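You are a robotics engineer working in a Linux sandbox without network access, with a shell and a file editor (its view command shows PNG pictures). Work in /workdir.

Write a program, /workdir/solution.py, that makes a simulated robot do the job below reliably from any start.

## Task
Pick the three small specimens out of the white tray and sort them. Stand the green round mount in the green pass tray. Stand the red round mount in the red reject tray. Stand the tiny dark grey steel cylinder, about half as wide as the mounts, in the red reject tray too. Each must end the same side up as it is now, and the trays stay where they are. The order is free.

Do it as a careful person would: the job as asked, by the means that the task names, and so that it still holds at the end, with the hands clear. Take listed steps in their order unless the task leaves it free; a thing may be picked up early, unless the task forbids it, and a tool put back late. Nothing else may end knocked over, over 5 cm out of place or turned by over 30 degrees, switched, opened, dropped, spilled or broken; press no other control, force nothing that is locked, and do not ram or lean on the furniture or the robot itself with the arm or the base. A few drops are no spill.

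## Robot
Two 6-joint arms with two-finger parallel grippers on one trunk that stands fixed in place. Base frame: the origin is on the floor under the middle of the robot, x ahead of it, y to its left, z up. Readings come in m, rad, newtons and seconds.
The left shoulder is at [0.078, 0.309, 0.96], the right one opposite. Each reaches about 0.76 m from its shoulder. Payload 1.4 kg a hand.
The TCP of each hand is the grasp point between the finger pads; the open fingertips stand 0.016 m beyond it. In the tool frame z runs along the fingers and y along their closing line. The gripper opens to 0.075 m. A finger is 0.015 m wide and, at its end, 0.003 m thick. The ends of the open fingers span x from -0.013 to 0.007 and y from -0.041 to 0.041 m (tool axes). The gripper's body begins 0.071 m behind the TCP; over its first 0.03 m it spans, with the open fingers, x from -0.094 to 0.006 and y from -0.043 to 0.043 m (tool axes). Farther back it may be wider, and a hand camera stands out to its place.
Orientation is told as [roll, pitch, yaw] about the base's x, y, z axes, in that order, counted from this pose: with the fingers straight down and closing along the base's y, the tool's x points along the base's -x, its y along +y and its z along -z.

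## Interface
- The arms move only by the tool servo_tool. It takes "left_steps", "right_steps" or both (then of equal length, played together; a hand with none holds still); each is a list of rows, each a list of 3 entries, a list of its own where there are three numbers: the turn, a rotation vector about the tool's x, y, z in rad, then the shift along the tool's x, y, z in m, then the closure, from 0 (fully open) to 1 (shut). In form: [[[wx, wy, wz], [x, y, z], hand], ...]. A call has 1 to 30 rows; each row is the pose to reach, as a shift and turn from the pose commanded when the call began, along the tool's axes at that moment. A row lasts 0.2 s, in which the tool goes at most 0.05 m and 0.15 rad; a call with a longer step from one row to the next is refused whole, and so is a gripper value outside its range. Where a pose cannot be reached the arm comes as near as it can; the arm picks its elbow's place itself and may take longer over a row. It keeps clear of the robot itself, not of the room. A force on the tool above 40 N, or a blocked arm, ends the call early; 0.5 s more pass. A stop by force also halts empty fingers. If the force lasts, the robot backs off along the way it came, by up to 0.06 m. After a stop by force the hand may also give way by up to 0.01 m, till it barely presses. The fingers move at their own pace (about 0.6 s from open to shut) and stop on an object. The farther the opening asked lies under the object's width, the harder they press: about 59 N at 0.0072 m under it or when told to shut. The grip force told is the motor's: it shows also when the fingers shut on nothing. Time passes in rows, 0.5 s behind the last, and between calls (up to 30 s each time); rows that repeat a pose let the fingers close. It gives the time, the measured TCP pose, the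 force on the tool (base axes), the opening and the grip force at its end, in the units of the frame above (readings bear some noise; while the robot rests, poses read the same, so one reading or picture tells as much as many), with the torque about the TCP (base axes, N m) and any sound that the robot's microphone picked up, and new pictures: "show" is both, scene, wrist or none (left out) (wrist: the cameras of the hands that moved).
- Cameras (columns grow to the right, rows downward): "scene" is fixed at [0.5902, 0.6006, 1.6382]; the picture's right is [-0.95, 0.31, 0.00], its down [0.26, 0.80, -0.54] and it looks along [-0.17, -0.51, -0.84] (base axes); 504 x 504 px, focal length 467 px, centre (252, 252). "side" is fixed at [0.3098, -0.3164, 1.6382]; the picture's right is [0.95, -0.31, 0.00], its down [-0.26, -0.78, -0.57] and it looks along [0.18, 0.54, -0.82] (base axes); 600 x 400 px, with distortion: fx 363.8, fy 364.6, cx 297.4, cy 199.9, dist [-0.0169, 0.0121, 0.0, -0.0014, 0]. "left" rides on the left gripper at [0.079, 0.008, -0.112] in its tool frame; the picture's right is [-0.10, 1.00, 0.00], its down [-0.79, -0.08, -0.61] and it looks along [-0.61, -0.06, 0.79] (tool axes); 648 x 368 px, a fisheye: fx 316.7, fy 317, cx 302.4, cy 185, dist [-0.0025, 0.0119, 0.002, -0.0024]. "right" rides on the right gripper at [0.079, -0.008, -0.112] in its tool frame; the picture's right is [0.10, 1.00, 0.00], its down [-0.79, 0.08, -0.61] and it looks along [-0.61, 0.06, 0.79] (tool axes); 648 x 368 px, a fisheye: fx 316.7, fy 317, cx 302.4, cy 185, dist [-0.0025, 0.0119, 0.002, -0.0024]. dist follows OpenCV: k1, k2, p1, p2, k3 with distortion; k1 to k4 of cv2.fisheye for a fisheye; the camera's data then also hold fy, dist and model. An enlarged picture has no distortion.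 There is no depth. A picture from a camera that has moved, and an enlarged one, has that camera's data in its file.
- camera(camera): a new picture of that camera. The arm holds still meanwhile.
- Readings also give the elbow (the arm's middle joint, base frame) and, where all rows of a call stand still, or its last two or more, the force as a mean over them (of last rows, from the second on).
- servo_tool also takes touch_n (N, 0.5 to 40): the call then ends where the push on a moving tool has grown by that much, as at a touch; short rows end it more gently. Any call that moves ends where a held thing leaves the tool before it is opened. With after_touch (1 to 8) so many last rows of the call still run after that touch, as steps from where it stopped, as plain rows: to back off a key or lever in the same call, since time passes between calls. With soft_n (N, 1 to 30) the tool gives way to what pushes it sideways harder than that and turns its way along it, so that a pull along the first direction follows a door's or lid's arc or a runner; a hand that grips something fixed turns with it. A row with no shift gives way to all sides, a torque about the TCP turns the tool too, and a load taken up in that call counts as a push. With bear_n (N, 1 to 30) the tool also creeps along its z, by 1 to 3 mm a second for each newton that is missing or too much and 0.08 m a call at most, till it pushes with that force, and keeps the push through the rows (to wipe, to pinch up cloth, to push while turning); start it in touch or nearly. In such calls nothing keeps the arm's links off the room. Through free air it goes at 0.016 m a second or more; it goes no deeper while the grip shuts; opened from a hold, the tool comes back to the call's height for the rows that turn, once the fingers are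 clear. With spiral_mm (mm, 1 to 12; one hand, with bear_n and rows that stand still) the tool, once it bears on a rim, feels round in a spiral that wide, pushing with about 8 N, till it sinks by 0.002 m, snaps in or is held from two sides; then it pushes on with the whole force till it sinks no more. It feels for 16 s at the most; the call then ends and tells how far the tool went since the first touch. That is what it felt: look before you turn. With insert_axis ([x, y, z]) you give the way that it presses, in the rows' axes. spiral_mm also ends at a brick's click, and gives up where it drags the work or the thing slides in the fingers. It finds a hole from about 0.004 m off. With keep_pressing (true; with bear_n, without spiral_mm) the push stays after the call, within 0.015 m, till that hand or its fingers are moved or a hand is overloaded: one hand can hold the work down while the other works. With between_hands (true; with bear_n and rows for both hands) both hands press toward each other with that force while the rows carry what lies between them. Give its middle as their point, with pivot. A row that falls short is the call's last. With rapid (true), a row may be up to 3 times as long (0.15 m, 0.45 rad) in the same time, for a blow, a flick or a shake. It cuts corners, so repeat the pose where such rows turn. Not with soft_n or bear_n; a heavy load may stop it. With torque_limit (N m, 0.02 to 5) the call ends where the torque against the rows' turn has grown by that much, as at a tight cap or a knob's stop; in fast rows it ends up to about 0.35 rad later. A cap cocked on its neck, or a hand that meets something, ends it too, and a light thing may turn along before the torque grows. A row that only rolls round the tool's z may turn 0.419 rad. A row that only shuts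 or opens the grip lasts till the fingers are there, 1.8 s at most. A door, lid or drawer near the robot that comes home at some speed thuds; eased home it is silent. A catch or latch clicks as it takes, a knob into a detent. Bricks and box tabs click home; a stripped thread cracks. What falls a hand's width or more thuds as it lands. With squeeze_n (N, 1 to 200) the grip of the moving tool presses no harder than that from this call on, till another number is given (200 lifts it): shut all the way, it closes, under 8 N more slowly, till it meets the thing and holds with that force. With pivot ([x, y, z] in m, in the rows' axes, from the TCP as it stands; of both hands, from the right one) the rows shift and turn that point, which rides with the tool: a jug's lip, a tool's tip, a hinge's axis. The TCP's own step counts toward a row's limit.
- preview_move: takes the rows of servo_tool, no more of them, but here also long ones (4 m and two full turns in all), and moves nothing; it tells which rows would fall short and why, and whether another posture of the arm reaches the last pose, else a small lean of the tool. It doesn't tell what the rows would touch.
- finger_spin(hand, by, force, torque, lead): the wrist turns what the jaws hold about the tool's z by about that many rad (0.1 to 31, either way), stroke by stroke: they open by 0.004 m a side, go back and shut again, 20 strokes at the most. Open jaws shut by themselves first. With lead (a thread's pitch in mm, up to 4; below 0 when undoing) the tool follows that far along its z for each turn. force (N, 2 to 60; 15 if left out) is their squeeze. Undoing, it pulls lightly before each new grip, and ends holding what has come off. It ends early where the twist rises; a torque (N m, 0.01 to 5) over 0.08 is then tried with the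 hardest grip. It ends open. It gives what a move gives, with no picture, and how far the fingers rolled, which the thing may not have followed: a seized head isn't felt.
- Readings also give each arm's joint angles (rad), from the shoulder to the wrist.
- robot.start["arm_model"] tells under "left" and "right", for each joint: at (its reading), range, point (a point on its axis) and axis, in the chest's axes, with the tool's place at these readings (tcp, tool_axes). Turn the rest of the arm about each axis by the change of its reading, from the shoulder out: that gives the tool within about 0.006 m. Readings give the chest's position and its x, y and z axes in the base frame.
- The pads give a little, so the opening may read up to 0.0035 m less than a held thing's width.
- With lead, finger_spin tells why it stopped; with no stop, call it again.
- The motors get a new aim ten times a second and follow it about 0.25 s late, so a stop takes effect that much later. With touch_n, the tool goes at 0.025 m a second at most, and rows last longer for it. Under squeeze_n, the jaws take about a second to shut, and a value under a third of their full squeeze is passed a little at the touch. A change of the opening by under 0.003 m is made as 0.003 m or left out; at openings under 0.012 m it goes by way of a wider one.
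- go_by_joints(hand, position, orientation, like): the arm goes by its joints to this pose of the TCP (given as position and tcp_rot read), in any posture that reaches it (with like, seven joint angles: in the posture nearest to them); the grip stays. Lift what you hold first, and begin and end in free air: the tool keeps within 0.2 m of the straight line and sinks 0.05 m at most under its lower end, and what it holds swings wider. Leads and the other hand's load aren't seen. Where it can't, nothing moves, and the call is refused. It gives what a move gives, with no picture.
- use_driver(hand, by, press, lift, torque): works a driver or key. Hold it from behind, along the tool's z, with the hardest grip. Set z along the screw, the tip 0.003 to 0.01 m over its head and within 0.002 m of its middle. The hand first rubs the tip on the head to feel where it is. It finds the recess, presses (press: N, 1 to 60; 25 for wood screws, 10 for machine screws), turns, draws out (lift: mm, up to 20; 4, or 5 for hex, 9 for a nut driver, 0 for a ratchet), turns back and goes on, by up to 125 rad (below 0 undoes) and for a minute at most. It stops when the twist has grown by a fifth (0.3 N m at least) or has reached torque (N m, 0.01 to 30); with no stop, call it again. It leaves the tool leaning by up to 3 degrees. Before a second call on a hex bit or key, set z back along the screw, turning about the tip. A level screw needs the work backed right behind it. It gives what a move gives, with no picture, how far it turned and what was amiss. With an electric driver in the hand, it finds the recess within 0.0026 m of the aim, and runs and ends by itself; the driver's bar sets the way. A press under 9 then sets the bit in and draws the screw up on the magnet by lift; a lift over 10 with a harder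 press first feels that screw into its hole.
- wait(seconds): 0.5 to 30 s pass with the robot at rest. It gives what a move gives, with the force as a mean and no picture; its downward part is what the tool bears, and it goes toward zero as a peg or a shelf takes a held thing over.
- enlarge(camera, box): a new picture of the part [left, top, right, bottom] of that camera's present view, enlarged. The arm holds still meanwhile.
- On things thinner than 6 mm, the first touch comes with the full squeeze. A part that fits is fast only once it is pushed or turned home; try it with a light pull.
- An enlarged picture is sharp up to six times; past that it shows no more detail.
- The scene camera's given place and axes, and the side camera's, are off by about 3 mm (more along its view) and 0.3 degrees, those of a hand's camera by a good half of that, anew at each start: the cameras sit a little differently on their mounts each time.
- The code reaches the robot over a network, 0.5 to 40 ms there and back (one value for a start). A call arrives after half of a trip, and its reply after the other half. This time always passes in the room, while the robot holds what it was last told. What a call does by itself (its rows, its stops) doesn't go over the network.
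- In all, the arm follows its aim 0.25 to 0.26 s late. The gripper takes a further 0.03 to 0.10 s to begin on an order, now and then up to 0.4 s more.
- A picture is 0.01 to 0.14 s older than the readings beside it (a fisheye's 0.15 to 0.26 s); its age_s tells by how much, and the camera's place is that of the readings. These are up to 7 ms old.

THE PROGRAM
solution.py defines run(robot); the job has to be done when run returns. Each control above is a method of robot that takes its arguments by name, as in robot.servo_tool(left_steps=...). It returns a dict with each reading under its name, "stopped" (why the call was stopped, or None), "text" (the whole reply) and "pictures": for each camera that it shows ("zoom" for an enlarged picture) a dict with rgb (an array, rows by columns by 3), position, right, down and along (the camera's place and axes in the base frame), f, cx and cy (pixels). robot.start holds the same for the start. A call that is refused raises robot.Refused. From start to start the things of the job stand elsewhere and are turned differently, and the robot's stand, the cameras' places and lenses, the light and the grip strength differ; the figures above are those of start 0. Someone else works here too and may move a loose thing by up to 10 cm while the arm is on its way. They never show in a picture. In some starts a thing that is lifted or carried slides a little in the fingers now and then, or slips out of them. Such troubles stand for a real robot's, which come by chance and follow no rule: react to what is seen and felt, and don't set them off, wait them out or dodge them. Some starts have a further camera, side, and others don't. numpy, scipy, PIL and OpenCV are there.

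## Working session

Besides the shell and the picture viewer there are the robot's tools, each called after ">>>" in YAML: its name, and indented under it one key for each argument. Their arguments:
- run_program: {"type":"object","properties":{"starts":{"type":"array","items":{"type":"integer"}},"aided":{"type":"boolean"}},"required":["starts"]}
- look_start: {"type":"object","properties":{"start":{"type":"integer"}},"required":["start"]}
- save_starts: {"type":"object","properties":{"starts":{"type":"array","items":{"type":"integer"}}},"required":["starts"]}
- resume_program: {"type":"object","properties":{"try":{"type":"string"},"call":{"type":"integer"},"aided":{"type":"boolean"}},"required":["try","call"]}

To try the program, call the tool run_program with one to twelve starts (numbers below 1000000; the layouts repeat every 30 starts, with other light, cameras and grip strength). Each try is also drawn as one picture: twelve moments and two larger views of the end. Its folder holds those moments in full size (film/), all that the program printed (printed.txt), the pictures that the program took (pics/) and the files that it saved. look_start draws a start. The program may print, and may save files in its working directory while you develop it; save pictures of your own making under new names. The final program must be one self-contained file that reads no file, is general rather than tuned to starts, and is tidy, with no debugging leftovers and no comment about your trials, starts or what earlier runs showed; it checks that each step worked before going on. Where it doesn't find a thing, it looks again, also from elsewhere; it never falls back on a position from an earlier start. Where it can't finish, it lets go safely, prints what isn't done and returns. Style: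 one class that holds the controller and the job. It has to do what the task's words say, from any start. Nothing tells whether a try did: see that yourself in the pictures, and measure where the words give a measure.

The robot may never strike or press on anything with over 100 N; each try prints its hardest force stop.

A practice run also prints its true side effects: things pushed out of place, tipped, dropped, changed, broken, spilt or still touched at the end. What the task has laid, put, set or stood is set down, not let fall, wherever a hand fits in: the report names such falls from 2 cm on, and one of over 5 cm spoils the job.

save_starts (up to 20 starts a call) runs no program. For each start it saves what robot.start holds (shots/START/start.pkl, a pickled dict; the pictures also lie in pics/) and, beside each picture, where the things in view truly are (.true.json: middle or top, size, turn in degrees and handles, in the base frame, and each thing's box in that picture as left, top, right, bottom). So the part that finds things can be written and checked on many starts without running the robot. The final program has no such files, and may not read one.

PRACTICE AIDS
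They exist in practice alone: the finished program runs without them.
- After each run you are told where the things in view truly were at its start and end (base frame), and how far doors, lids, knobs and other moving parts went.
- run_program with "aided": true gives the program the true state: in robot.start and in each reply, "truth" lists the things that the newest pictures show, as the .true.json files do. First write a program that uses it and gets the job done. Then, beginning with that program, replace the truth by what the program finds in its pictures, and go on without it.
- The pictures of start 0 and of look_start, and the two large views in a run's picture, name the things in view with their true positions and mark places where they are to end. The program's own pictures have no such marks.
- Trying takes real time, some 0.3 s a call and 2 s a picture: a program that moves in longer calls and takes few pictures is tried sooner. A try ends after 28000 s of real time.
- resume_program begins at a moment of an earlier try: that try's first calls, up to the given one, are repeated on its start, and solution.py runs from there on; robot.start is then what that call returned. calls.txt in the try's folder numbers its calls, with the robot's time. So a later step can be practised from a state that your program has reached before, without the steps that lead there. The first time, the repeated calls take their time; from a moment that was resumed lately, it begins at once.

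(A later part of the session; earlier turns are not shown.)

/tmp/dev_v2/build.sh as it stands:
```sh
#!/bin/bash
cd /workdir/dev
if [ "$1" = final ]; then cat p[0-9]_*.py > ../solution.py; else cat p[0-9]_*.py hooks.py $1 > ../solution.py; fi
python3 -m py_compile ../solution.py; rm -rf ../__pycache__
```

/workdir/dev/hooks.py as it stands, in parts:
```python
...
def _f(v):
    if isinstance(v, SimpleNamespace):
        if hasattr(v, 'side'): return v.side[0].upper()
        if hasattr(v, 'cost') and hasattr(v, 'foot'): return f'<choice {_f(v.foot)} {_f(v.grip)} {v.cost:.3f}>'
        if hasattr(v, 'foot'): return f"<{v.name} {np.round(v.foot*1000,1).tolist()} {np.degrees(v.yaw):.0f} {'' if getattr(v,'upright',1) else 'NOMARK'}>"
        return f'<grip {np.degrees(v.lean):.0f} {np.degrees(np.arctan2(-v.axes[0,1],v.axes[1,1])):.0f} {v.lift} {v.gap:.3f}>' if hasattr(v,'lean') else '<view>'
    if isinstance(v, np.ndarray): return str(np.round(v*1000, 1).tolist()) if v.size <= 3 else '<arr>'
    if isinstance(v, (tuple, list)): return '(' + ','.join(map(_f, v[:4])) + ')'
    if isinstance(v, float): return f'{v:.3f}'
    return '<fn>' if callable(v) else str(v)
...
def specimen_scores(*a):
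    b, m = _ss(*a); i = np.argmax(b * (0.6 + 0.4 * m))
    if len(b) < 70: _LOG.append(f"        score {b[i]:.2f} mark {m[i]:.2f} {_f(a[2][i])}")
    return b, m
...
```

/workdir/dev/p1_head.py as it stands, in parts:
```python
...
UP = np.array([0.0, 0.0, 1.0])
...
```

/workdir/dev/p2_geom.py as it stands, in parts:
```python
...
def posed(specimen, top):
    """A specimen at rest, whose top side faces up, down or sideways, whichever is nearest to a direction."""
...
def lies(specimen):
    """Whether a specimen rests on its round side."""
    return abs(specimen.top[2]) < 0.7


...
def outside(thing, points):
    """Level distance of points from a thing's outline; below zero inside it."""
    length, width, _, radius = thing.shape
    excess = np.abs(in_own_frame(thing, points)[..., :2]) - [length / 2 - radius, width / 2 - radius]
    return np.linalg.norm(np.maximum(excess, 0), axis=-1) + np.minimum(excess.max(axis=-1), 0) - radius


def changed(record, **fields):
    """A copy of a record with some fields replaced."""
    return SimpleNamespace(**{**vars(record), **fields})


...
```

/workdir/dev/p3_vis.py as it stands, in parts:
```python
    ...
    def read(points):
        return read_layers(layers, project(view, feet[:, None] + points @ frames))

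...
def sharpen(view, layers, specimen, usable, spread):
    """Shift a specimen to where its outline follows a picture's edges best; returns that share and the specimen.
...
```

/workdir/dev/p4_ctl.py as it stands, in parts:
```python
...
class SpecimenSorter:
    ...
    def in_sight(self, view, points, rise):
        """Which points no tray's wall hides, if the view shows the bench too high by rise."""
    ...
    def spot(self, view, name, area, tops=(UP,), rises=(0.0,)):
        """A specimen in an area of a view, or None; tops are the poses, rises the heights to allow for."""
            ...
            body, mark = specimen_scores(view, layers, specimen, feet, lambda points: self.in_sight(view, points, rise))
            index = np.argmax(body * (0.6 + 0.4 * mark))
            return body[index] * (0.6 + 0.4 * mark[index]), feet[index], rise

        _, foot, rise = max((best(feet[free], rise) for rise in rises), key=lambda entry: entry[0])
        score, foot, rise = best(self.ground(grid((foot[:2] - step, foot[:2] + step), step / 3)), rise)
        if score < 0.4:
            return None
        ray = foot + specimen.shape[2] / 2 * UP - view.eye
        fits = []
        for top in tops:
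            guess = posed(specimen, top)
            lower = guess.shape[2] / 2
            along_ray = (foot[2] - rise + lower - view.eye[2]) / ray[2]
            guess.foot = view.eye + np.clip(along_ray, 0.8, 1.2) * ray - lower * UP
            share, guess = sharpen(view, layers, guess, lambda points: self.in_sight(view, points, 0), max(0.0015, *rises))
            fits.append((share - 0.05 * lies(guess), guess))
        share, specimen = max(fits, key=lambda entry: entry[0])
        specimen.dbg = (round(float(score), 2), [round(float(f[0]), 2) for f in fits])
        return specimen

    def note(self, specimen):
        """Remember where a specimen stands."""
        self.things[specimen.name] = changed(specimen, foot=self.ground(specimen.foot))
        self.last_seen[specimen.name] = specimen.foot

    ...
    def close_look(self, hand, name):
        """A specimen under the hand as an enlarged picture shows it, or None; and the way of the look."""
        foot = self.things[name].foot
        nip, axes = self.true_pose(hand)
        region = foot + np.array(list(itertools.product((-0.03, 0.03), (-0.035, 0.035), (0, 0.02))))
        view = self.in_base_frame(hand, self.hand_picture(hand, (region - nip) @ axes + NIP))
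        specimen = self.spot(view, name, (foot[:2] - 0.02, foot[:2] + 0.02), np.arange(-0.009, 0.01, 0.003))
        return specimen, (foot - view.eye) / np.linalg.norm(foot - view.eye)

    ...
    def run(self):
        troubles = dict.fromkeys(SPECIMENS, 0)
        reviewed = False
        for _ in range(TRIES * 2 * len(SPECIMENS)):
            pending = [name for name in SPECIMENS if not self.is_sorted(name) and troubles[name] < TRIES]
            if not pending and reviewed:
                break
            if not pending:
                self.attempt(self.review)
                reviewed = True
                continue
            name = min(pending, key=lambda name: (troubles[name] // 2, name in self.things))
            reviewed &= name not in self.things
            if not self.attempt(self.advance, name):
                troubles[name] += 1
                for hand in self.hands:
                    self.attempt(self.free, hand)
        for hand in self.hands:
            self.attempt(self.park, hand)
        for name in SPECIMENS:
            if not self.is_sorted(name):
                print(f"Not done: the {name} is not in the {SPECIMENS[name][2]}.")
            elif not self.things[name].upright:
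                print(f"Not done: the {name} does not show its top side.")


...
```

```bash
cd /workdir/dev; cat t15.py; cat t13.py; cat replay.py; cat common.py; cat rep.py; cat show.py; ls ../runs ../shots
```

```text
# all recorded close looks / fixed zooms: new estimate minus the prior, upright and best lying share
import pickle,sys,glob,time
from mk import *
np.set_printoptions(suppress=True)
kind=sys.argv[2]
for f in sorted(glob.glob(f'../runs/{sys.argv[1]}/spots.pkl')):
    out=[]
    for e in pickle.load(open(f,'rb')):
        if e['fn']!='spot': continue
        v,n,area=e['args'][:3]; k='fixed' if v.eye[2]>1.3 else 'wide' if v.model=='fisheye' else 'close'
        if k!=kind: continue
        S=SpecimenSorter.__new__(SpecimenSorter); S.things=e['things']; S.back_x=np.inf
        t=time.time(); o=S.spot(v,n,area,TOPS,np.arange(-0.009, 0.01, 0.003) if k=='close' else (0.0,)); p=e['things'].get(n) or e['out']
        if o is None: out.append(f"{e['i']}{n[0]}:-{'' if e['out'] is None else '!!'}"); continue
        d=np.round((o.foot-p.foot)*1000).astype(int).tolist() if p else '??'
        out.append(f"{e['i']}{n[0]}:{d}{o.dbg[0]*100:.0f}/{o.dbg[1][0]*100:.0f}/{max(o.dbg[1][1:])*100:.0f}{'LIES%.0f'%np.degrees(o.yaw) if lies(o) else ''}".replace(' ',''))
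    print(f.split('/')[2],' '.join(out),round(time.time()-t,2))
# overlay spot() results on recorded views: RUN:call ...
import pickle,sys
from common import mosaic
exec(open('p1_head.py').read()+open('p2_geom.py').read()+open('p3_vis.py').read()+open('p4_ctl.py').read())
ims=[]
for a in sys.argv[1:]:
    run,i=a.split(':')
    for e in pickle.load(open(f'../runs/{run}/spots.pkl','rb')):
        if e['fn']=='spot' and e['i']==int(i):
            S=SpecimenSorter.__new__(SpecimenSorter); S.things=e['things']; S.back_x=np.inf
            v=e['args'][0]; o=S.spot(*e['args']); im=v.rgb.clip(0,255).astype(np.uint8).copy()
            L=likeness(v,SPECIMENS[e['args'][1]][0]); L=np.repeat((np.clip(L/3,0,1)*255).astype(np.uint8)[...,None],3,2)
            print(a,v.eye.round(3),v.rgb.shape,o and o.foot.round(4),e['things'].get(e['args'][1]) and e['things'][e['args'][1]].foot.round(4))
            for t,c in ((o,(255,255,0)),(e['things'].get(e['args'][1]),(0,200,255))):
                if t:
                    for I in (im,L): cv2.polylines(I,[np.int32(silhouette(v,solid(t),60)[1]*16)],True,c,1,cv2.LINE_AA,4)
            c=project(v,(o or e['things'][e['args'][1]]).foot+0.01*UP).astype(int); w=int(0.035/pixel_size(v,(o or e['things'][e['args'][1]]).foot))
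            for I in (im,L): ims.append(cv2.resize(cv2.getRectSubPix(I,(2*w,2*w),tuple(map(float,c))),(300,300))[::-1,::-1])
mosaic(ims,4)
# replay a recorded run through the solution.py of that run; collect spot() inputs
import pickle, sys, types, copy, os, io, contextlib
def replay(folder, grab=('spot',)):
    rec=pickle.load(open(folder+'/rec.pkl','rb'))
    src=open(folder+'/solution.py').read().split('# ---- development hooks')[0]
    g={}; exec(src,g)
    class Refused(Exception): pass
    class R:
        start=rec[0][2]; i=0
        def __getattr__(s,n):
            def call(**k):
                R.i+=1
                if R.i>=len(rec): raise SystemExit
                assert rec[R.i][0]==n,(R.i,n,rec[R.i][0])
                if isinstance(rec[R.i][2],str): raise Refused(rec[R.i][2])
                return rec[R.i][2]
            return call
    R.Refused=Refused
    out=[]; S=g['SpecimenSorter']
    for n in grab:
        def mk(n):
            fn=getattr(S,n)
            def w(self,*a,**k):
                th=copy.deepcopy(self.things); e=dict(fn=n,i=R.i,args=copy.deepcopy(a),things=th,reading={k:v for k,v in self.reading.items() if k not in('pictures','arm_model')},run=os.path.basename(folder))
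                if n=='register': e['view']=self.in_base_frame(a[0],a[1]); e['pivot']=self.read_pose(a[0])[0]+a[0].offset
                e['out']=o=fn(self,*a,**k); out.append(e); return o
            setattr(S,n,w)
        mk(n)
    try:
        with contextlib.redirect_stdout(io.StringIO()): g['run'](R())
    except (SystemExit,RuntimeError) as e: pass
    return out
if __name__=='__main__':
    for f in sys.argv[1:]:
        o=replay(f,('spot','register')); pickle.dump(o,open(f+'/spots.pkl','wb')); print(f,len(o))
import pickle, json, glob, os, numpy as np, cv2
def load(s):
    d=pickle.load(open(f'/workdir/shots/{s}/start.pkl','rb'))
    th={}
    for f in glob.glob(f'/workdir/shots/{s}/pics/*.true.json'):
        for t in json.load(open(f))['things']: th.setdefault(t['name'],t)
    return d,th
def starts(): return sorted(int(x) for x in os.listdir('/workdir/shots'))
def proj(p,X):
    X=np.atleast_2d(X)-p['position']
    x,y,z=X@p['right'],X@p['down'],X@p['along']
    if p.get('model')=='fisheye':
        r=np.hypot(x,y)+1e-12; t=np.arctan2(r,z); k=p['dist']
        td=t*(1+k[0]*t**2+k[1]*t**4+k[2]*t**6+k[3]*t**8); a,b=x*td/r,y*td/r
    else:
        a,b=x/z,y/z
        if p.get('model')=='radial':
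            k=p['dist']; r2=a*a+b*b; g=1+k[0]*r2+k[1]*r2**2+k[4]*r2**3
            a,b=a*g+2*k[2]*a*b+k[3]*(r2+2*a*a),b*g+k[2]*(r2+2*b*b)+2*k[3]*a*b
    return np.c_[p['cx']+p['f']*a,p['cy']+p.get('fy',p['f'])*b]
def poly(im,p,X,col,sc=1,closed=True):
    X=np.array(X,float); 
    if closed: X=np.vstack([X,X[:1]])
    P=np.vstack([np.linspace(X[i],X[i+1],10) for i in range(len(X)-1)])
    cv2.polylines(im,[np.round((proj(p,P)*sc-0.5)*16).astype(np.int32)],False,col,1,cv2.LINE_AA,4)
def box(im,p,lo,hi,col,sc=1,R=np.eye(3),t=0):
    x0,y0,z0=lo;x1,y1,z1=hi
    T=lambda X:np.array(X)@R.T+t
    for z in (z0,z1): poly(im,p,T([[x0,y0,z],[x1,y0,z],[x1,y1,z],[x0,y1,z]]),col,sc)
    for x in (x0,x1):
        for y in (y0,y1): poly(im,p,T([[x,y,z0],[x,y,z1]]),col,sc,False)
def mosaic(ims,cols,name='/workdir/dev/a.png',scale=1):
    H=max(i.shape[0] for i in ims);W=max(i.shape[1] for i in ims)
    ims=[cv2.copyMakeBorder(i,0,H-i.shape[0],0,W-i.shape[1],0) for i in ims]
    while len(ims)%cols: ims.append(np.zeros_like(ims[0]))
    m=np.vstack([np.hstack(ims[i:i+cols]) for i in range(0,len(ims),cols)])
    if scale!=1: m=cv2.resize(m,None,fx=scale,fy=scale,interpolation=cv2.INTER_AREA)
    cv2.imwrite(name,m[:,:,::-1])
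def rrect(L,W,r,n=5):
    P=[]
    for k,(sx,sy) in enumerate([(1,1),(-1,1),(-1,-1),(1,-1)]):
        for a in np.linspace(0,np.pi/2,n)+k*np.pi/2: P.append([sx*(L/2-r)+r*np.cos(a),sy*(W/2-r)+r*np.sin(a)])
    return np.array(P)
def draw_thing(im,p,t,col,sc=1):
    if 'size' not in t: return
    L,W,H=t['size']; a=np.radians(t['yaw']); R=np.array([[np.cos(a),-np.sin(a)],[np.sin(a),np.cos(a)]])
    P=rrect(L,W,0.008 if 'tray' in t['name'] else L/2,7)@R.T+t['centre'][:2]
    for z in t['foot_top_z']: poly(im,p,np.c_[P,np.full(len(P),z)],col,sc)
# compact view of a run's log
import sys,re
f=sys.argv[1]; lvl=int(sys.argv[2]) if len(sys.argv)>2 else 0
lo=int(sys.argv[3]) if len(sys.argv)>3 else 0; hi=int(sys.argv[4]) if len(sys.argv)>4 else 9999
i=0; sh=[]
for l in open(f'/workdir/runs/{f}/log.txt'):
    l=l.rstrip(); m=re.match(r'\s*\[(\d+)\]',l)
    if m: i=int(m[1])
    if 'fit share' in l: sh.append(float(l.split()[-1])); continue
    if l.strip().startswith(('register','spot','check')): l+=f' sh {max(sh,default=0)}'; sh=[]
    if not lo<=i<=hi: continue
    l=re.sub(r'\(<view>,(\w+ \w+),.*?\) ->',r'\1 ->',l).replace('<view>,','')
    if lvl==0 and not re.search(r'PRINT|advance|register|Error|File|NOMARK|None E|find',l): continue
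    if lvl==1 and re.match(r'\s+(\[\d+\] [lr] nip|score|look_at|destination)',l): continue
    print(l.strip()[:170])
import sys,cv2,numpy as np
from common import mosaic
w=int(sys.argv[1]); cols=int(sys.argv[2]); ims=[]
for f in sys.argv[3:]:
    im=cv2.imread('/workdir/runs/'+f)[:,:,::-1]
    if any(k in f for k in('zoom','left','right')): im=im[::-1,::-1]
    im=cv2.resize(im,None,fx=w/im.shape[1],fy=w/im.shape[1],interpolation=cv2.INTER_AREA).copy()
    cv2.putText(im,f[-26:],(3,12),0,0.4,(255,255,0),1); ims.append(im)
mosaic(ims,cols)
../runs:
002_start6
003_start6
004_start6
005_start0
005_start10
005_start13
005_start2
005_start5
006_start0
007_start0
007_start1
007_start2
007_start3
007_start4
007_start5
008_start1
008_start2
008_start3
008_start5
009_start1
009_start5
009_start6
009_start7
009_start8
009_start9

../shots:
0
1
10
11
12
13
14
15
16
17
18
19
2
3
4
5
6
7
8
9
```

```bash
cd /workdir/dev; cat mk.py; python3 - <<'E'
import re
s=open('p4_ctl.py').read()
old=s[s.index("        ray = foot + specimen.shape[2] / 2 * UP - view.eye\n"):s.index("    def note(self, specimen):")]
new='''        ray = foot + specimen.shape[2] / 2 * UP - view.eye
        guesses = [self.things[name]] if name in self.things and outside(self.things[name], foot) < 0 else []
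        for top in tops:
            guess = posed(specimen, top)
            half = guess.shape[2] / 2
            reach = np.clip((foot[2] - rise + half - view.eye[2]) / ray[2], 0.8, 1.2)
            guesses.append(changed(guess, foot=view.eye + reach * ray - half * UP))
        fits = [sharpen(view, layers, guess, lambda points: self.in_sight(view, points, 0), max(0.0015, *rises))
                for guess in guesses]
        share, specimen = max(fits, key=lambda entry: entry[0] - 0.05 * lies(entry[1]))
        specimen.dbg = (round(float(score), 2), [max([f[0] for f in fits if lies(f[1])==k],default=0) for k in (False,True)])
        return specimen

'''
s=s.replace(old,new)
s=s.replace("specimen = self.spot(view, name, (foot[:2] - 0.02, foot[:2] + 0.02), np.arange(-0.009, 0.01, 0.003))","specimen = self.spot(view, name, (foot[:2] - 0.02, foot[:2] + 0.02), [UP], np.arange(-0.009, 0.01, 0.003))")
open('p4_ctl.py','w').write(s)
E
sed -i 's/_f(a\[2\]\[i\])/_f(a[3][i])/' hooks.py
python3 t15.py '00[89]*' close; echo; python3 t15.py '00[89]*' fixed; echo; python3 t15.py '00[89]*' wide
```

```text
import glob
def core(): return ''.join(open(f).read() for f in sorted(glob.glob('/workdir/dev/p[0-9]_*.py')))
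exec(core())
TN={'white tray':'white mount tray','red tray':'red reject tray','green tray':'green pass tray','steel cylinder':'bolt section','red mount':'polished resin mount','green mount':'etched resin mount'}
def true_thing(th,n):
    t=th[TN[n]]; c,s=(TRAYS.get(n) or SPECIMENS[n])[:2]
    return SimpleNamespace(name=n,colour=c,shape=s,foot=np.array([*t['centre'][:2],t['foot_top_z'][0]]),yaw=np.radians(t['yaw']))
def draw(im,view,corners,col=(255,255,0),n=60):
    for u in silhouette(view,corners,n)[1]:
        if np.isfinite(u).all(): cv2.circle(im,tuple(np.rint(u).astype(int)),0,col)

008_start1 5r:[0,0,0]96/81/62 5g:[0,0,0]97/81/48 5s:[0,0,0]96/93/78 133s:- 134s:- 135s:[0,-1,0]98/89/89 136r:- 137r:- 138r:[0,0,0]78/76/59 139g:[0,0,0]85/75/62 181g:[0,0,0]85/78/65 182s:- 183s:[0,0,1]86/75/64 184r:[1,-2,0]78/73/56 190g:[0,0,0]84/78/64 191s:- 192s:[0,0,1]87/73/65 193r:[1,-2,0]77/75/58 199g:[0,0,0]85/79/66 200s:- 201s:[0,0,1]87/74/66 202r:[1,-2,0]78/76/57 208g:[0,0,0]84/78/64 209s:- 210s:[0,0,1]86/74/66 211r:[0,0,0]78/75/59 217g:[0,0,0]85/80/64 218s:- 219s:[0,0,1]87/75/65 220r:[0,0,0]78/75/58 0.31
008_start2 5r:[0,1,1]91/83/40 5g:[0,0,0]94/81/42 5s:[0,0,0]94/91/55 121s:[0,0,0]95/86/77 122r:[-1,-2,0]76/77/50 123g:[0,-2,0]73/70/69 0.37
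008_start3 5r:[0,1,0]98/79/61 5g:[0,0,0]99/83/64 5s:[0,0,0]97/93/83 144s:[0,0,0]96/89/87 145r:[0,-2,0]85/81/69 146g:[-1,-1,0]78/64/63 0.3
008_start5 5r:[0,0,0]98/87/64 5g:[0,-1,-1]98/81/59 5s:[0,-1,-1]97/92/84 174s:[0,1,0]94/91/87 175r:[-1,0,0]90/86/64 176g:[0,1,0]78/75/68 0.33
009_start1 5r:[0,0,0]96/81/62 5g:[1,-1,-1]97/81/48 5s:[0,0,0]96/93/78 23s:[0,0,0]98/88/85 143r:[-2,4,0]57/58/80LIES105 152r:[-2,4,0]57/58/83LIES105 160r:[-2,4,0]57/59/82LIES105 172s:[0,0,0]98/88/88 173g:[0,0,0]76/70/62 0.32
009_start5 5r:[0,0,0]98/87/64 5g:[0,0,0]98/81/58 5s:[0,-1,-1]97/90/83 51r:[0,0,0]99/79/57 132g:[0,1,-1]99/80/67 149g:[0,1,-1]99/80/67 164g:[0,1,-1]99/80/66 180g:[0,1,-1]99/80/65 194g:[0,0,0]99/78/65 215s:[0,1,0]95/90/85 216r:[0,1,-1]89/87/67 0.31
009_start6 5r:[0,0,0]99/84/75 5g:[0,1,1]99/81/75 5s:[0,1,0]98/92/91 19s:[0,0,0]89/80/67 133s:[0,0,0]97/89/81 134r:[1,7,-1]82/59/51 135g:[0,0,0]80/73/75 0.34
009_start7 5r:[0,-1,0]98/77/62 5g:[0,1,0]96/78/56 5s:[0,1,0]96/89/69 80g:[0,0,0]96/83/71 118s:[0,0,0]96/89/85 119r:[0,0,0]92/83/63 120g:[0,0,0]82/62/57 0.31
009_start8 5r:[0,0,0]96/71/54 5g:[0,0,0]97/72/46 5s:[0,0,-1]95/88/73 122s:[0,0,0]97/85/80 123r:[0,0,0]64/60/53 124g:[0,-1,-1]79/77/59 0.37
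009_start9 5r:[0,-1,-1]96/83/76 5g:[0,0,0]98/85/66 5s:[0,0,0]98/91/85 114s:[0,0,0]99/91/87 115r:[0,0,0]69/68/53 116g:[0,1,1]83/75/58 0.31
Traceback (most recent call last):
  File "/workdir/dev/t15.py", line 13, in <module>
    t=time.time(); o=S.spot(v,n,area,TOPS,np.arange(-0.009, 0.01, 0.003) if k=='close' else (0.0,)); p=e['things'].get(n) or e['out']
                     ~~~~~~^^^^^^^^^^^^^^^^^^^^^^^^^^^^^^^^^^^^^^^^^^^^^^^^^^^^^^^^^^^^^^^^^^^^^^^^
  File "<string>", line 782, in spot
  File "<string>", line 445, in sharpen
  File "<string>", line 140, in solid
  File "<string>", line 125, in lies
AttributeError: 'types.SimpleNamespace' object has no attribute 'top'
Traceback (most recent call last):
  File "/workdir/dev/t15.py", line 13, in <module>
    t=time.time(); o=S.spot(v,n,area,TOPS,np.arange(-0.009, 0.01, 0.003) if k=='close' else (0.0,)); p=e['things'].get(n) or e['out']
                     ~~~~~~^^^^^^^^^^^^^^^^^^^^^^^^^^^^^^^^^^^^^^^^^^^^^^^^^^^^^^^^^^^^^^^^^^^^^^^^
  File "<string>", line 782, in spot
  File "<string>", line 445, in sharpen
  File "<string>", line 140, in solid
  File "<string>", line 125, in lies
AttributeError: 'types.SimpleNamespace' object has no attribute 'top'
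```

```bash
cd /workdir/dev; sed -i "s/S.things=e\['things'\]; S.back_x=np.inf/S.things=e['things']; S.back_x=np.inf; [vars(t).setdefault('top',UP) for t in S.things.values()]; [setattr(t,'colour',SPECIMENS[t.name][0]) for t in S.things.values() if t.name in SPECIMENS]/" t15.py t13.py
sed -i 's/o=S.spot(\*e\[.args.\])/o=S.spot(*e["args"][:3],TOPS,np.arange(-0.009, 0.01, 0.003) if v.eye[2]<1.3 and v.model!="fisheye" else (0.0,))/' t13.py
python3 t15.py '00[89]*' close; echo;  python3 t15.py '00[89]*' wide
```

```text
008_start1 16s:[1,-3,1]99/79/59 21s:[1,0,-1]98/79/56 40s:[3,-1,0]98/88/60 47r:[13,4,-4]99/84/57 51r:[-9,-3,6]89/78/59 53r:[-3,-1,-3]93/56/61LIES75 59r:[10,0,4]99/74/55 63r:[2,1,-3]87/76/57 92r:[6,-1,-4]85/61/47 100g:[4,0,1]99/81/52 103g:[2,1,-1]96/79/58 129g:[0,-1,5]81/56/50 148s:[12,25,3]54/44/56LIES90 156s:- 168r:[3,4,5]92/58/50 173r:[-3,-1,0]79/67/51 0.27
008_start2 16s:[0,2,1]97/83/55 21s:[0,0,-1]97/83/54 39s:[2,1,2]99/83/61 45r:[4,2,-2]98/79/55 51r:[0,-1,-1]90/75/56 71r:[-1,0,1]86/71/53 80g:[1,-1,-1]100/89/55 85g:[1,0,0]100/91/63 91g:[1,-2,-2]100/86/55 96g:[1,0,-1]100/92/65 118g:[-3,1,0]86/62/51 0.26
008_start3 16s:[-2,-2,0]97/84/60 21s:[1,0,-1]95/79/56 41s:[0,1,1]99/85/69 46r:[4,0,-1]99/82/54 56r:[6,2,-1]99/83/54 61r:[0,0,0]85/75/55 82r:[4,-1,-3]85/64/50 88g:[-1,1,-1]100/91/51 93g:[2,-1,-1]100/91/59 114g:[2,0,1]100/87/52 123g:[3,-1,-2]99/81/48 125g:[1,1,2]99/83/55 141g:[5,-1,0]78/60/49 0.24
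008_start5 16s:[-2,0,-2]98/87/65 21s:[1,0,-1]98/84/59 41s:[3,0,-1]98/87/72 46r:[6,1,-2]99/82/58 56r:[6,3,-3]99/86/58 62r:[0,0,-1]92/78/59 82r:[5,1,-4]84/64/47 87g:[-1,1,-3]100/88/56 92g:[0,0,-1]100/89/62 111g:[1,0,-2]100/90/53 120g:[1,-1,-1]100/84/48 124g:[1,2,0]98/89/55 130g:[1,1,-2]99/82/48 134g:[1,1,0]97/87/56 140g:[1,0,-3]100/84/50 144g:[0,1,0]97/83/57 150g:[1,0,-4]98/84/54 152g:[1,2,1]95/83/62 170g:[5,1,-2]87/66/57 0.29
009_start1 17s:[7,18,1]96/78/52 20s:- 29s:[6,0,1]96/64/59 33s:[0,0,0]95/74/53 55s:[2,-1,0]98/86/60 61r:[1,-3,3]97/74/49 65r:[-8,-3,-2]93/60/66LIES90 80r:[1,-3,3]93/74/60 84r:[9,4,-5]92/67/68 93g:[1,-1,1]94/72/50 98g:[1,3,-2]92/64/59 122g:[1,-1,-1]82/64/54 128r:[3,-3,3]94/75/48 133r:[-7,-3,-3]92/60/67LIES90 149r:[1,-1,-6]48/48/69LIES105 157r:[1,-1,10]49/38/44LIES90 165r:[1,0,-6]48/48/71LIES105 0.25
009_start5 16s:[2,-1,-1]98/85/66 21s:[-1,0,0]99/86/59 43s:[-2,2,0]98/83/73 48r:- 55r:[-2,1,-3]99/84/54 60r:[0,0,0]86/85/58 82r:[0,2,-4]84/62/45 87g:[5,-2,0]99/66/59 92g:[-5,1,0]97/63/57 112g:[-3,1,-1]99/84/53 122g:[0,-2,-1]100/89/47 127g:[0,1,0]92/81/64 137g:[1,-2,0]100/88/46 143g:[-1,1,-1]95/88/62 154g:[0,-2,0]100/85/47 159g:[0,1,1]92/83/66 169g:[1,-2,-1]100/83/48 175g:[-1,1,1]95/83/63 185g:[0,-2,0]100/83/46 189g:[0,1,0]95/86/58 199g:[2,0,1]99/76/47 205g:[-2,-1,-2]95/91/62 0.28
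009_start6 16s:- 24s:[2,4,0]97/78/55 30s:[0,0,-1]95/77/58 53s:[-1,4,1]98/82/66 58r:[1,3,-2]99/84/53 63r:[-2,0,0]89/76/55 85r:[-1,2,0]85/62/51 95g:[-2,0,0]95/81/48 101g:[-1,2,0]95/79/53 126g:[0,1,-1]88/60/54 0.28
009_start7 16s:[1,-2,-2]97/85/57 21s:[-1,1,1]95/84/55 40s:[-2,2,2]98/86/61 46r:[0,1,-3]99/83/50 51r:[0,0,0]86/76/57 72r:[-1,3,1]81/64/49 77g:- 85g:[-2,0,-1]100/85/54 90g:[0,0,-1]100/85/57 111g:[1,0,1]94/79/51 0.29
009_start8 17s:[2,-3,-3]98/79/58 22s:[0,1,0]93/80/58 44s:[0,-1,0]99/83/58 50r:[0,-2,-1]99/83/51 55r:[-1,0,0]92/78/58 79r:[-2,0,0]87/67/55 86g:[-2,-2,-3]96/78/52 92g:[-1,1,0]99/78/55 115g:[1,0,0]90/64/60 0.29
009_start9 17s:[2,-1,0]97/83/60 22s:[-1,1,-1]94/82/58 44s:[-1,0,0]99/85/69 49r:[1,-2,-2]99/84/54 54r:[-1,-1,1]87/77/59 76r:[2,1,-4]83/65/56 81g:[-6,-6,-4]100/81/52 86g:[1,-2,1]99/91/56 107g:[-1,0,2]89/69/58 0.29

008_start1 13r:[0,2,-1]99/79/72 13g:[2,2,-3]97/89/70 13s:[0,1,-1]98/91/75 42r:[5,1,-1]97/79/77 42g:[0,0,-3]99/88/70 56r:[-11,-2,-1]98/82/75 56g:[0,1,-2]99/87/75 75s:[14,-61,0]98/88/74 79s:[2,0,0]99/89/82 95g:[0,0,-3]98/87/74 143r:[12,-4,0]74/65/65 143s:[11,-5,-1]97/88/93LIES30 152r:[-2,-1,1]77/68/68 152s:[11,27,1]92/90/92 160r:[-2,0,1]77/74/63 160s:[10,26,0]95/86/90 188s:[15,-8,4]58/59/63 197s:[14,-8,4]66/65/69 206s:[13,-8,4]69/67/67 215s:[14,-8,4]69/68/68 0.98
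008_start2 13r:[0,0,0]100/81/76 13g:[3,0,-3]99/86/71 13s:[1,-1,-1]93/89/75 42r:[5,0,-1]99/77/80 42g:[1,1,-3]99/86/76 59s:[-1,-2,0]99/91/78 77g:[3,1,-4]99/81/81 89g:[-8,-3,-3]99/80/76 0.38
008_start3 13r:[1,2,0]99/79/81 13g:[4,2,-3]99/83/70 13s:[1,2,-1]95/87/76 43r:[5,0,-1]99/76/80 43g:[1,0,-3]99/85/74 54r:[0,-1,-1]99/78/82 54g:[0,0,-2]99/85/74 70s:[1,-3,0]99/90/83 85g:[0,0,-2]99/84/72 120g:[2,-1,-2]100/88/61 0.37
008_start5 13r:[1,0,-1]98/79/82 13g:[3,1,-3]97/78/79 13s:[0,0,-1]94/84/76 43r:[-5,0,0]98/77/86LIES105 43g:[-1,0,-3]98/79/74 54r:[-8,-1,-1]98/77/85LIES105 54g:[0,0,-3]98/78/74 70s:[0,-2,0]97/92/83 84g:[-2,0,-3]98/78/72 117g:[2,1,-3]100/88/65 128g:[-8,-9,-3]100/89/62 138g:[-16,-19,-2]100/89/60 148g:[-13,-17,-3]100/89/65 0.36
009_start1 13r:[0,2,0]98/76/77 13g:[2,2,-2]96/87/70 13s:[0,1,-1]98/92/79 25r:[1,0,-1]98/78/80 25g:[0,0,-2]99/84/71 25s:[0,1,-1]95/90/80 57r:[0,0,-1]98/79/78 57g:[-1,0,-2]97/86/69 73r:[-8,-2,-1]97/77/82 73g:[0,-1,-3]98/83/72 76r:[0,0,-1]98/80/81 76g:[-1,0,-2]99/86/68 89r:[-9,-2,-1]99/79/78 89g:[-1,0,-2]99/86/73 124r:[1,0,-1]99/79/78 145r:[0,5,-3]65/69/77LIES105 154r:[1,5,-3]66/72/77LIES105 162r:[1,4,-3]64/71/78LIES105 0.4
009_start5 13r:[-9,0,0]98/77/86LIES75 13g:[3,1,-3]97/79/75 13s:[1,0,-1]93/83/78 45r:[-10,0,0]97/76/86LIES75 45g:[-1,0,-3]98/78/74 53r:[0,2,-3]96/76/69 53g:[0,0,-3]98/78/73 68s:[-2,-2,0]97/92/84 84g:[1,1,-3]98/78/75 118g:[0,1,-3]100/88/69 134g:[0,6,-3]100/89/69 151g:[-1,5,-2]100/90/69 166g:[0,6,-3]99/88/70 182g:[-1,5,-2]100/88/70 196g:[-2,3,-2]98/87/70 0.37
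009_start6 13r:[1,0,-1]99/81/76 13g:[3,1,-3]100/88/71 13s:[0,0,-1]93/91/80 21r:[0,0,-1]99/80/76 21g:[0,0,-3]100/88/73 21s:[-3,-1,0]88/79/75 55r:[1,0,-1]99/78/74 55g:[-1,0,-2]100/88/72 72s:[-2,-2,0]99/93/82 91g:[-1,1,-2]98/89/70 0.38
009_start7 13r:[1,0,-1]97/80/77 13g:[2,2,-3]99/88/73 13s:[1,3,-1]93/87/79 42r:[0,0,-1]99/79/78 42g:[0,0,-2]99/87/73 60s:[-1,-1,0]99/91/80 74g:[1,0,-3]99/87/74 82g:[2,3,-2]99/87/68 0.36
009_start8 13r:[2,-3,-1]99/78/77 13g:[3,-1,-3]100/88/66 13s:[2,-3,-1]94/91/81 46r:[-2,0,-1]98/79/78 46g:[-1,-1,-2]99/88/74 64s:[1,1,0]99/89/81 82g:[0,0,-2]100/89/70 0.38
009_start9 13r:[0,1,0]98/79/81 13g:[3,3,-3]99/82/71 13s:[0,2,-1]90/90/82 46r:[1,0,-1]98/76/80 46g:[-1,0,-2]99/84/73 63s:[-1,-1,0]97/90/81 78g:[-1,0,-2]99/84/74 0.41
```

```bash
cd /workdir/dev; python3 - <<'E'
s=open('p4_ctl.py').read()
s=s.replace('''            elif not self.things[name].upright:''','''            elif self.things[name].top[2] < 0.7:''')
s=s.replace('''        specimen.dbg = (round(float(score), 2), [max([f[0] for f in fits if lies(f[1])==k],default=0) for k in (False,True)])
        return specimen
''','''        specimen.dbg = (round(float(score), 2), [max([f[0] for f in fits if lies(f[1])==k],default=0) for k in (False,True)])
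        return specimen if score + share > 1.12 else None
''')
open('p4_ctl.py','w').write(s)
h=open('hooks.py').read()
h=h.replace('''{'' if getattr(v,'upright',1) else 'NOMARK'}>"''','''{'' if v.top[2]>0.7 else 'TOP'+str(v.top.round(2))} {np.round([v.dbg[0],*v.dbg[1]],2) if hasattr(v,'dbg') else ''}>"''')
open('hooks.py','w').write(h)
E
./build.sh; python3 t13.py 009_start6:134 009_start1:65 008_start1:53 009_start1:84
```

```text
009_start6:134 [ 0.278 -0.996  1.647] (504, 504, 3) [ 0.4173 -0.0757  0.8032] None
009_start1:65 [0.446 0.01  0.856] (648, 648, 3) [0.5754 0.0522 0.8019] [0.5829 0.0551 0.804 ]
008_start1:53 [0.439 0.048 0.854] (648, 648, 3) [0.5779 0.0573 0.8007] [0.5812 0.0581 0.804 ]
009_start1:84 [0.445 0.01  0.856] (648, 648, 3) [0.5923 0.059  0.7993] [0.5831 0.0551 0.804 ]
```

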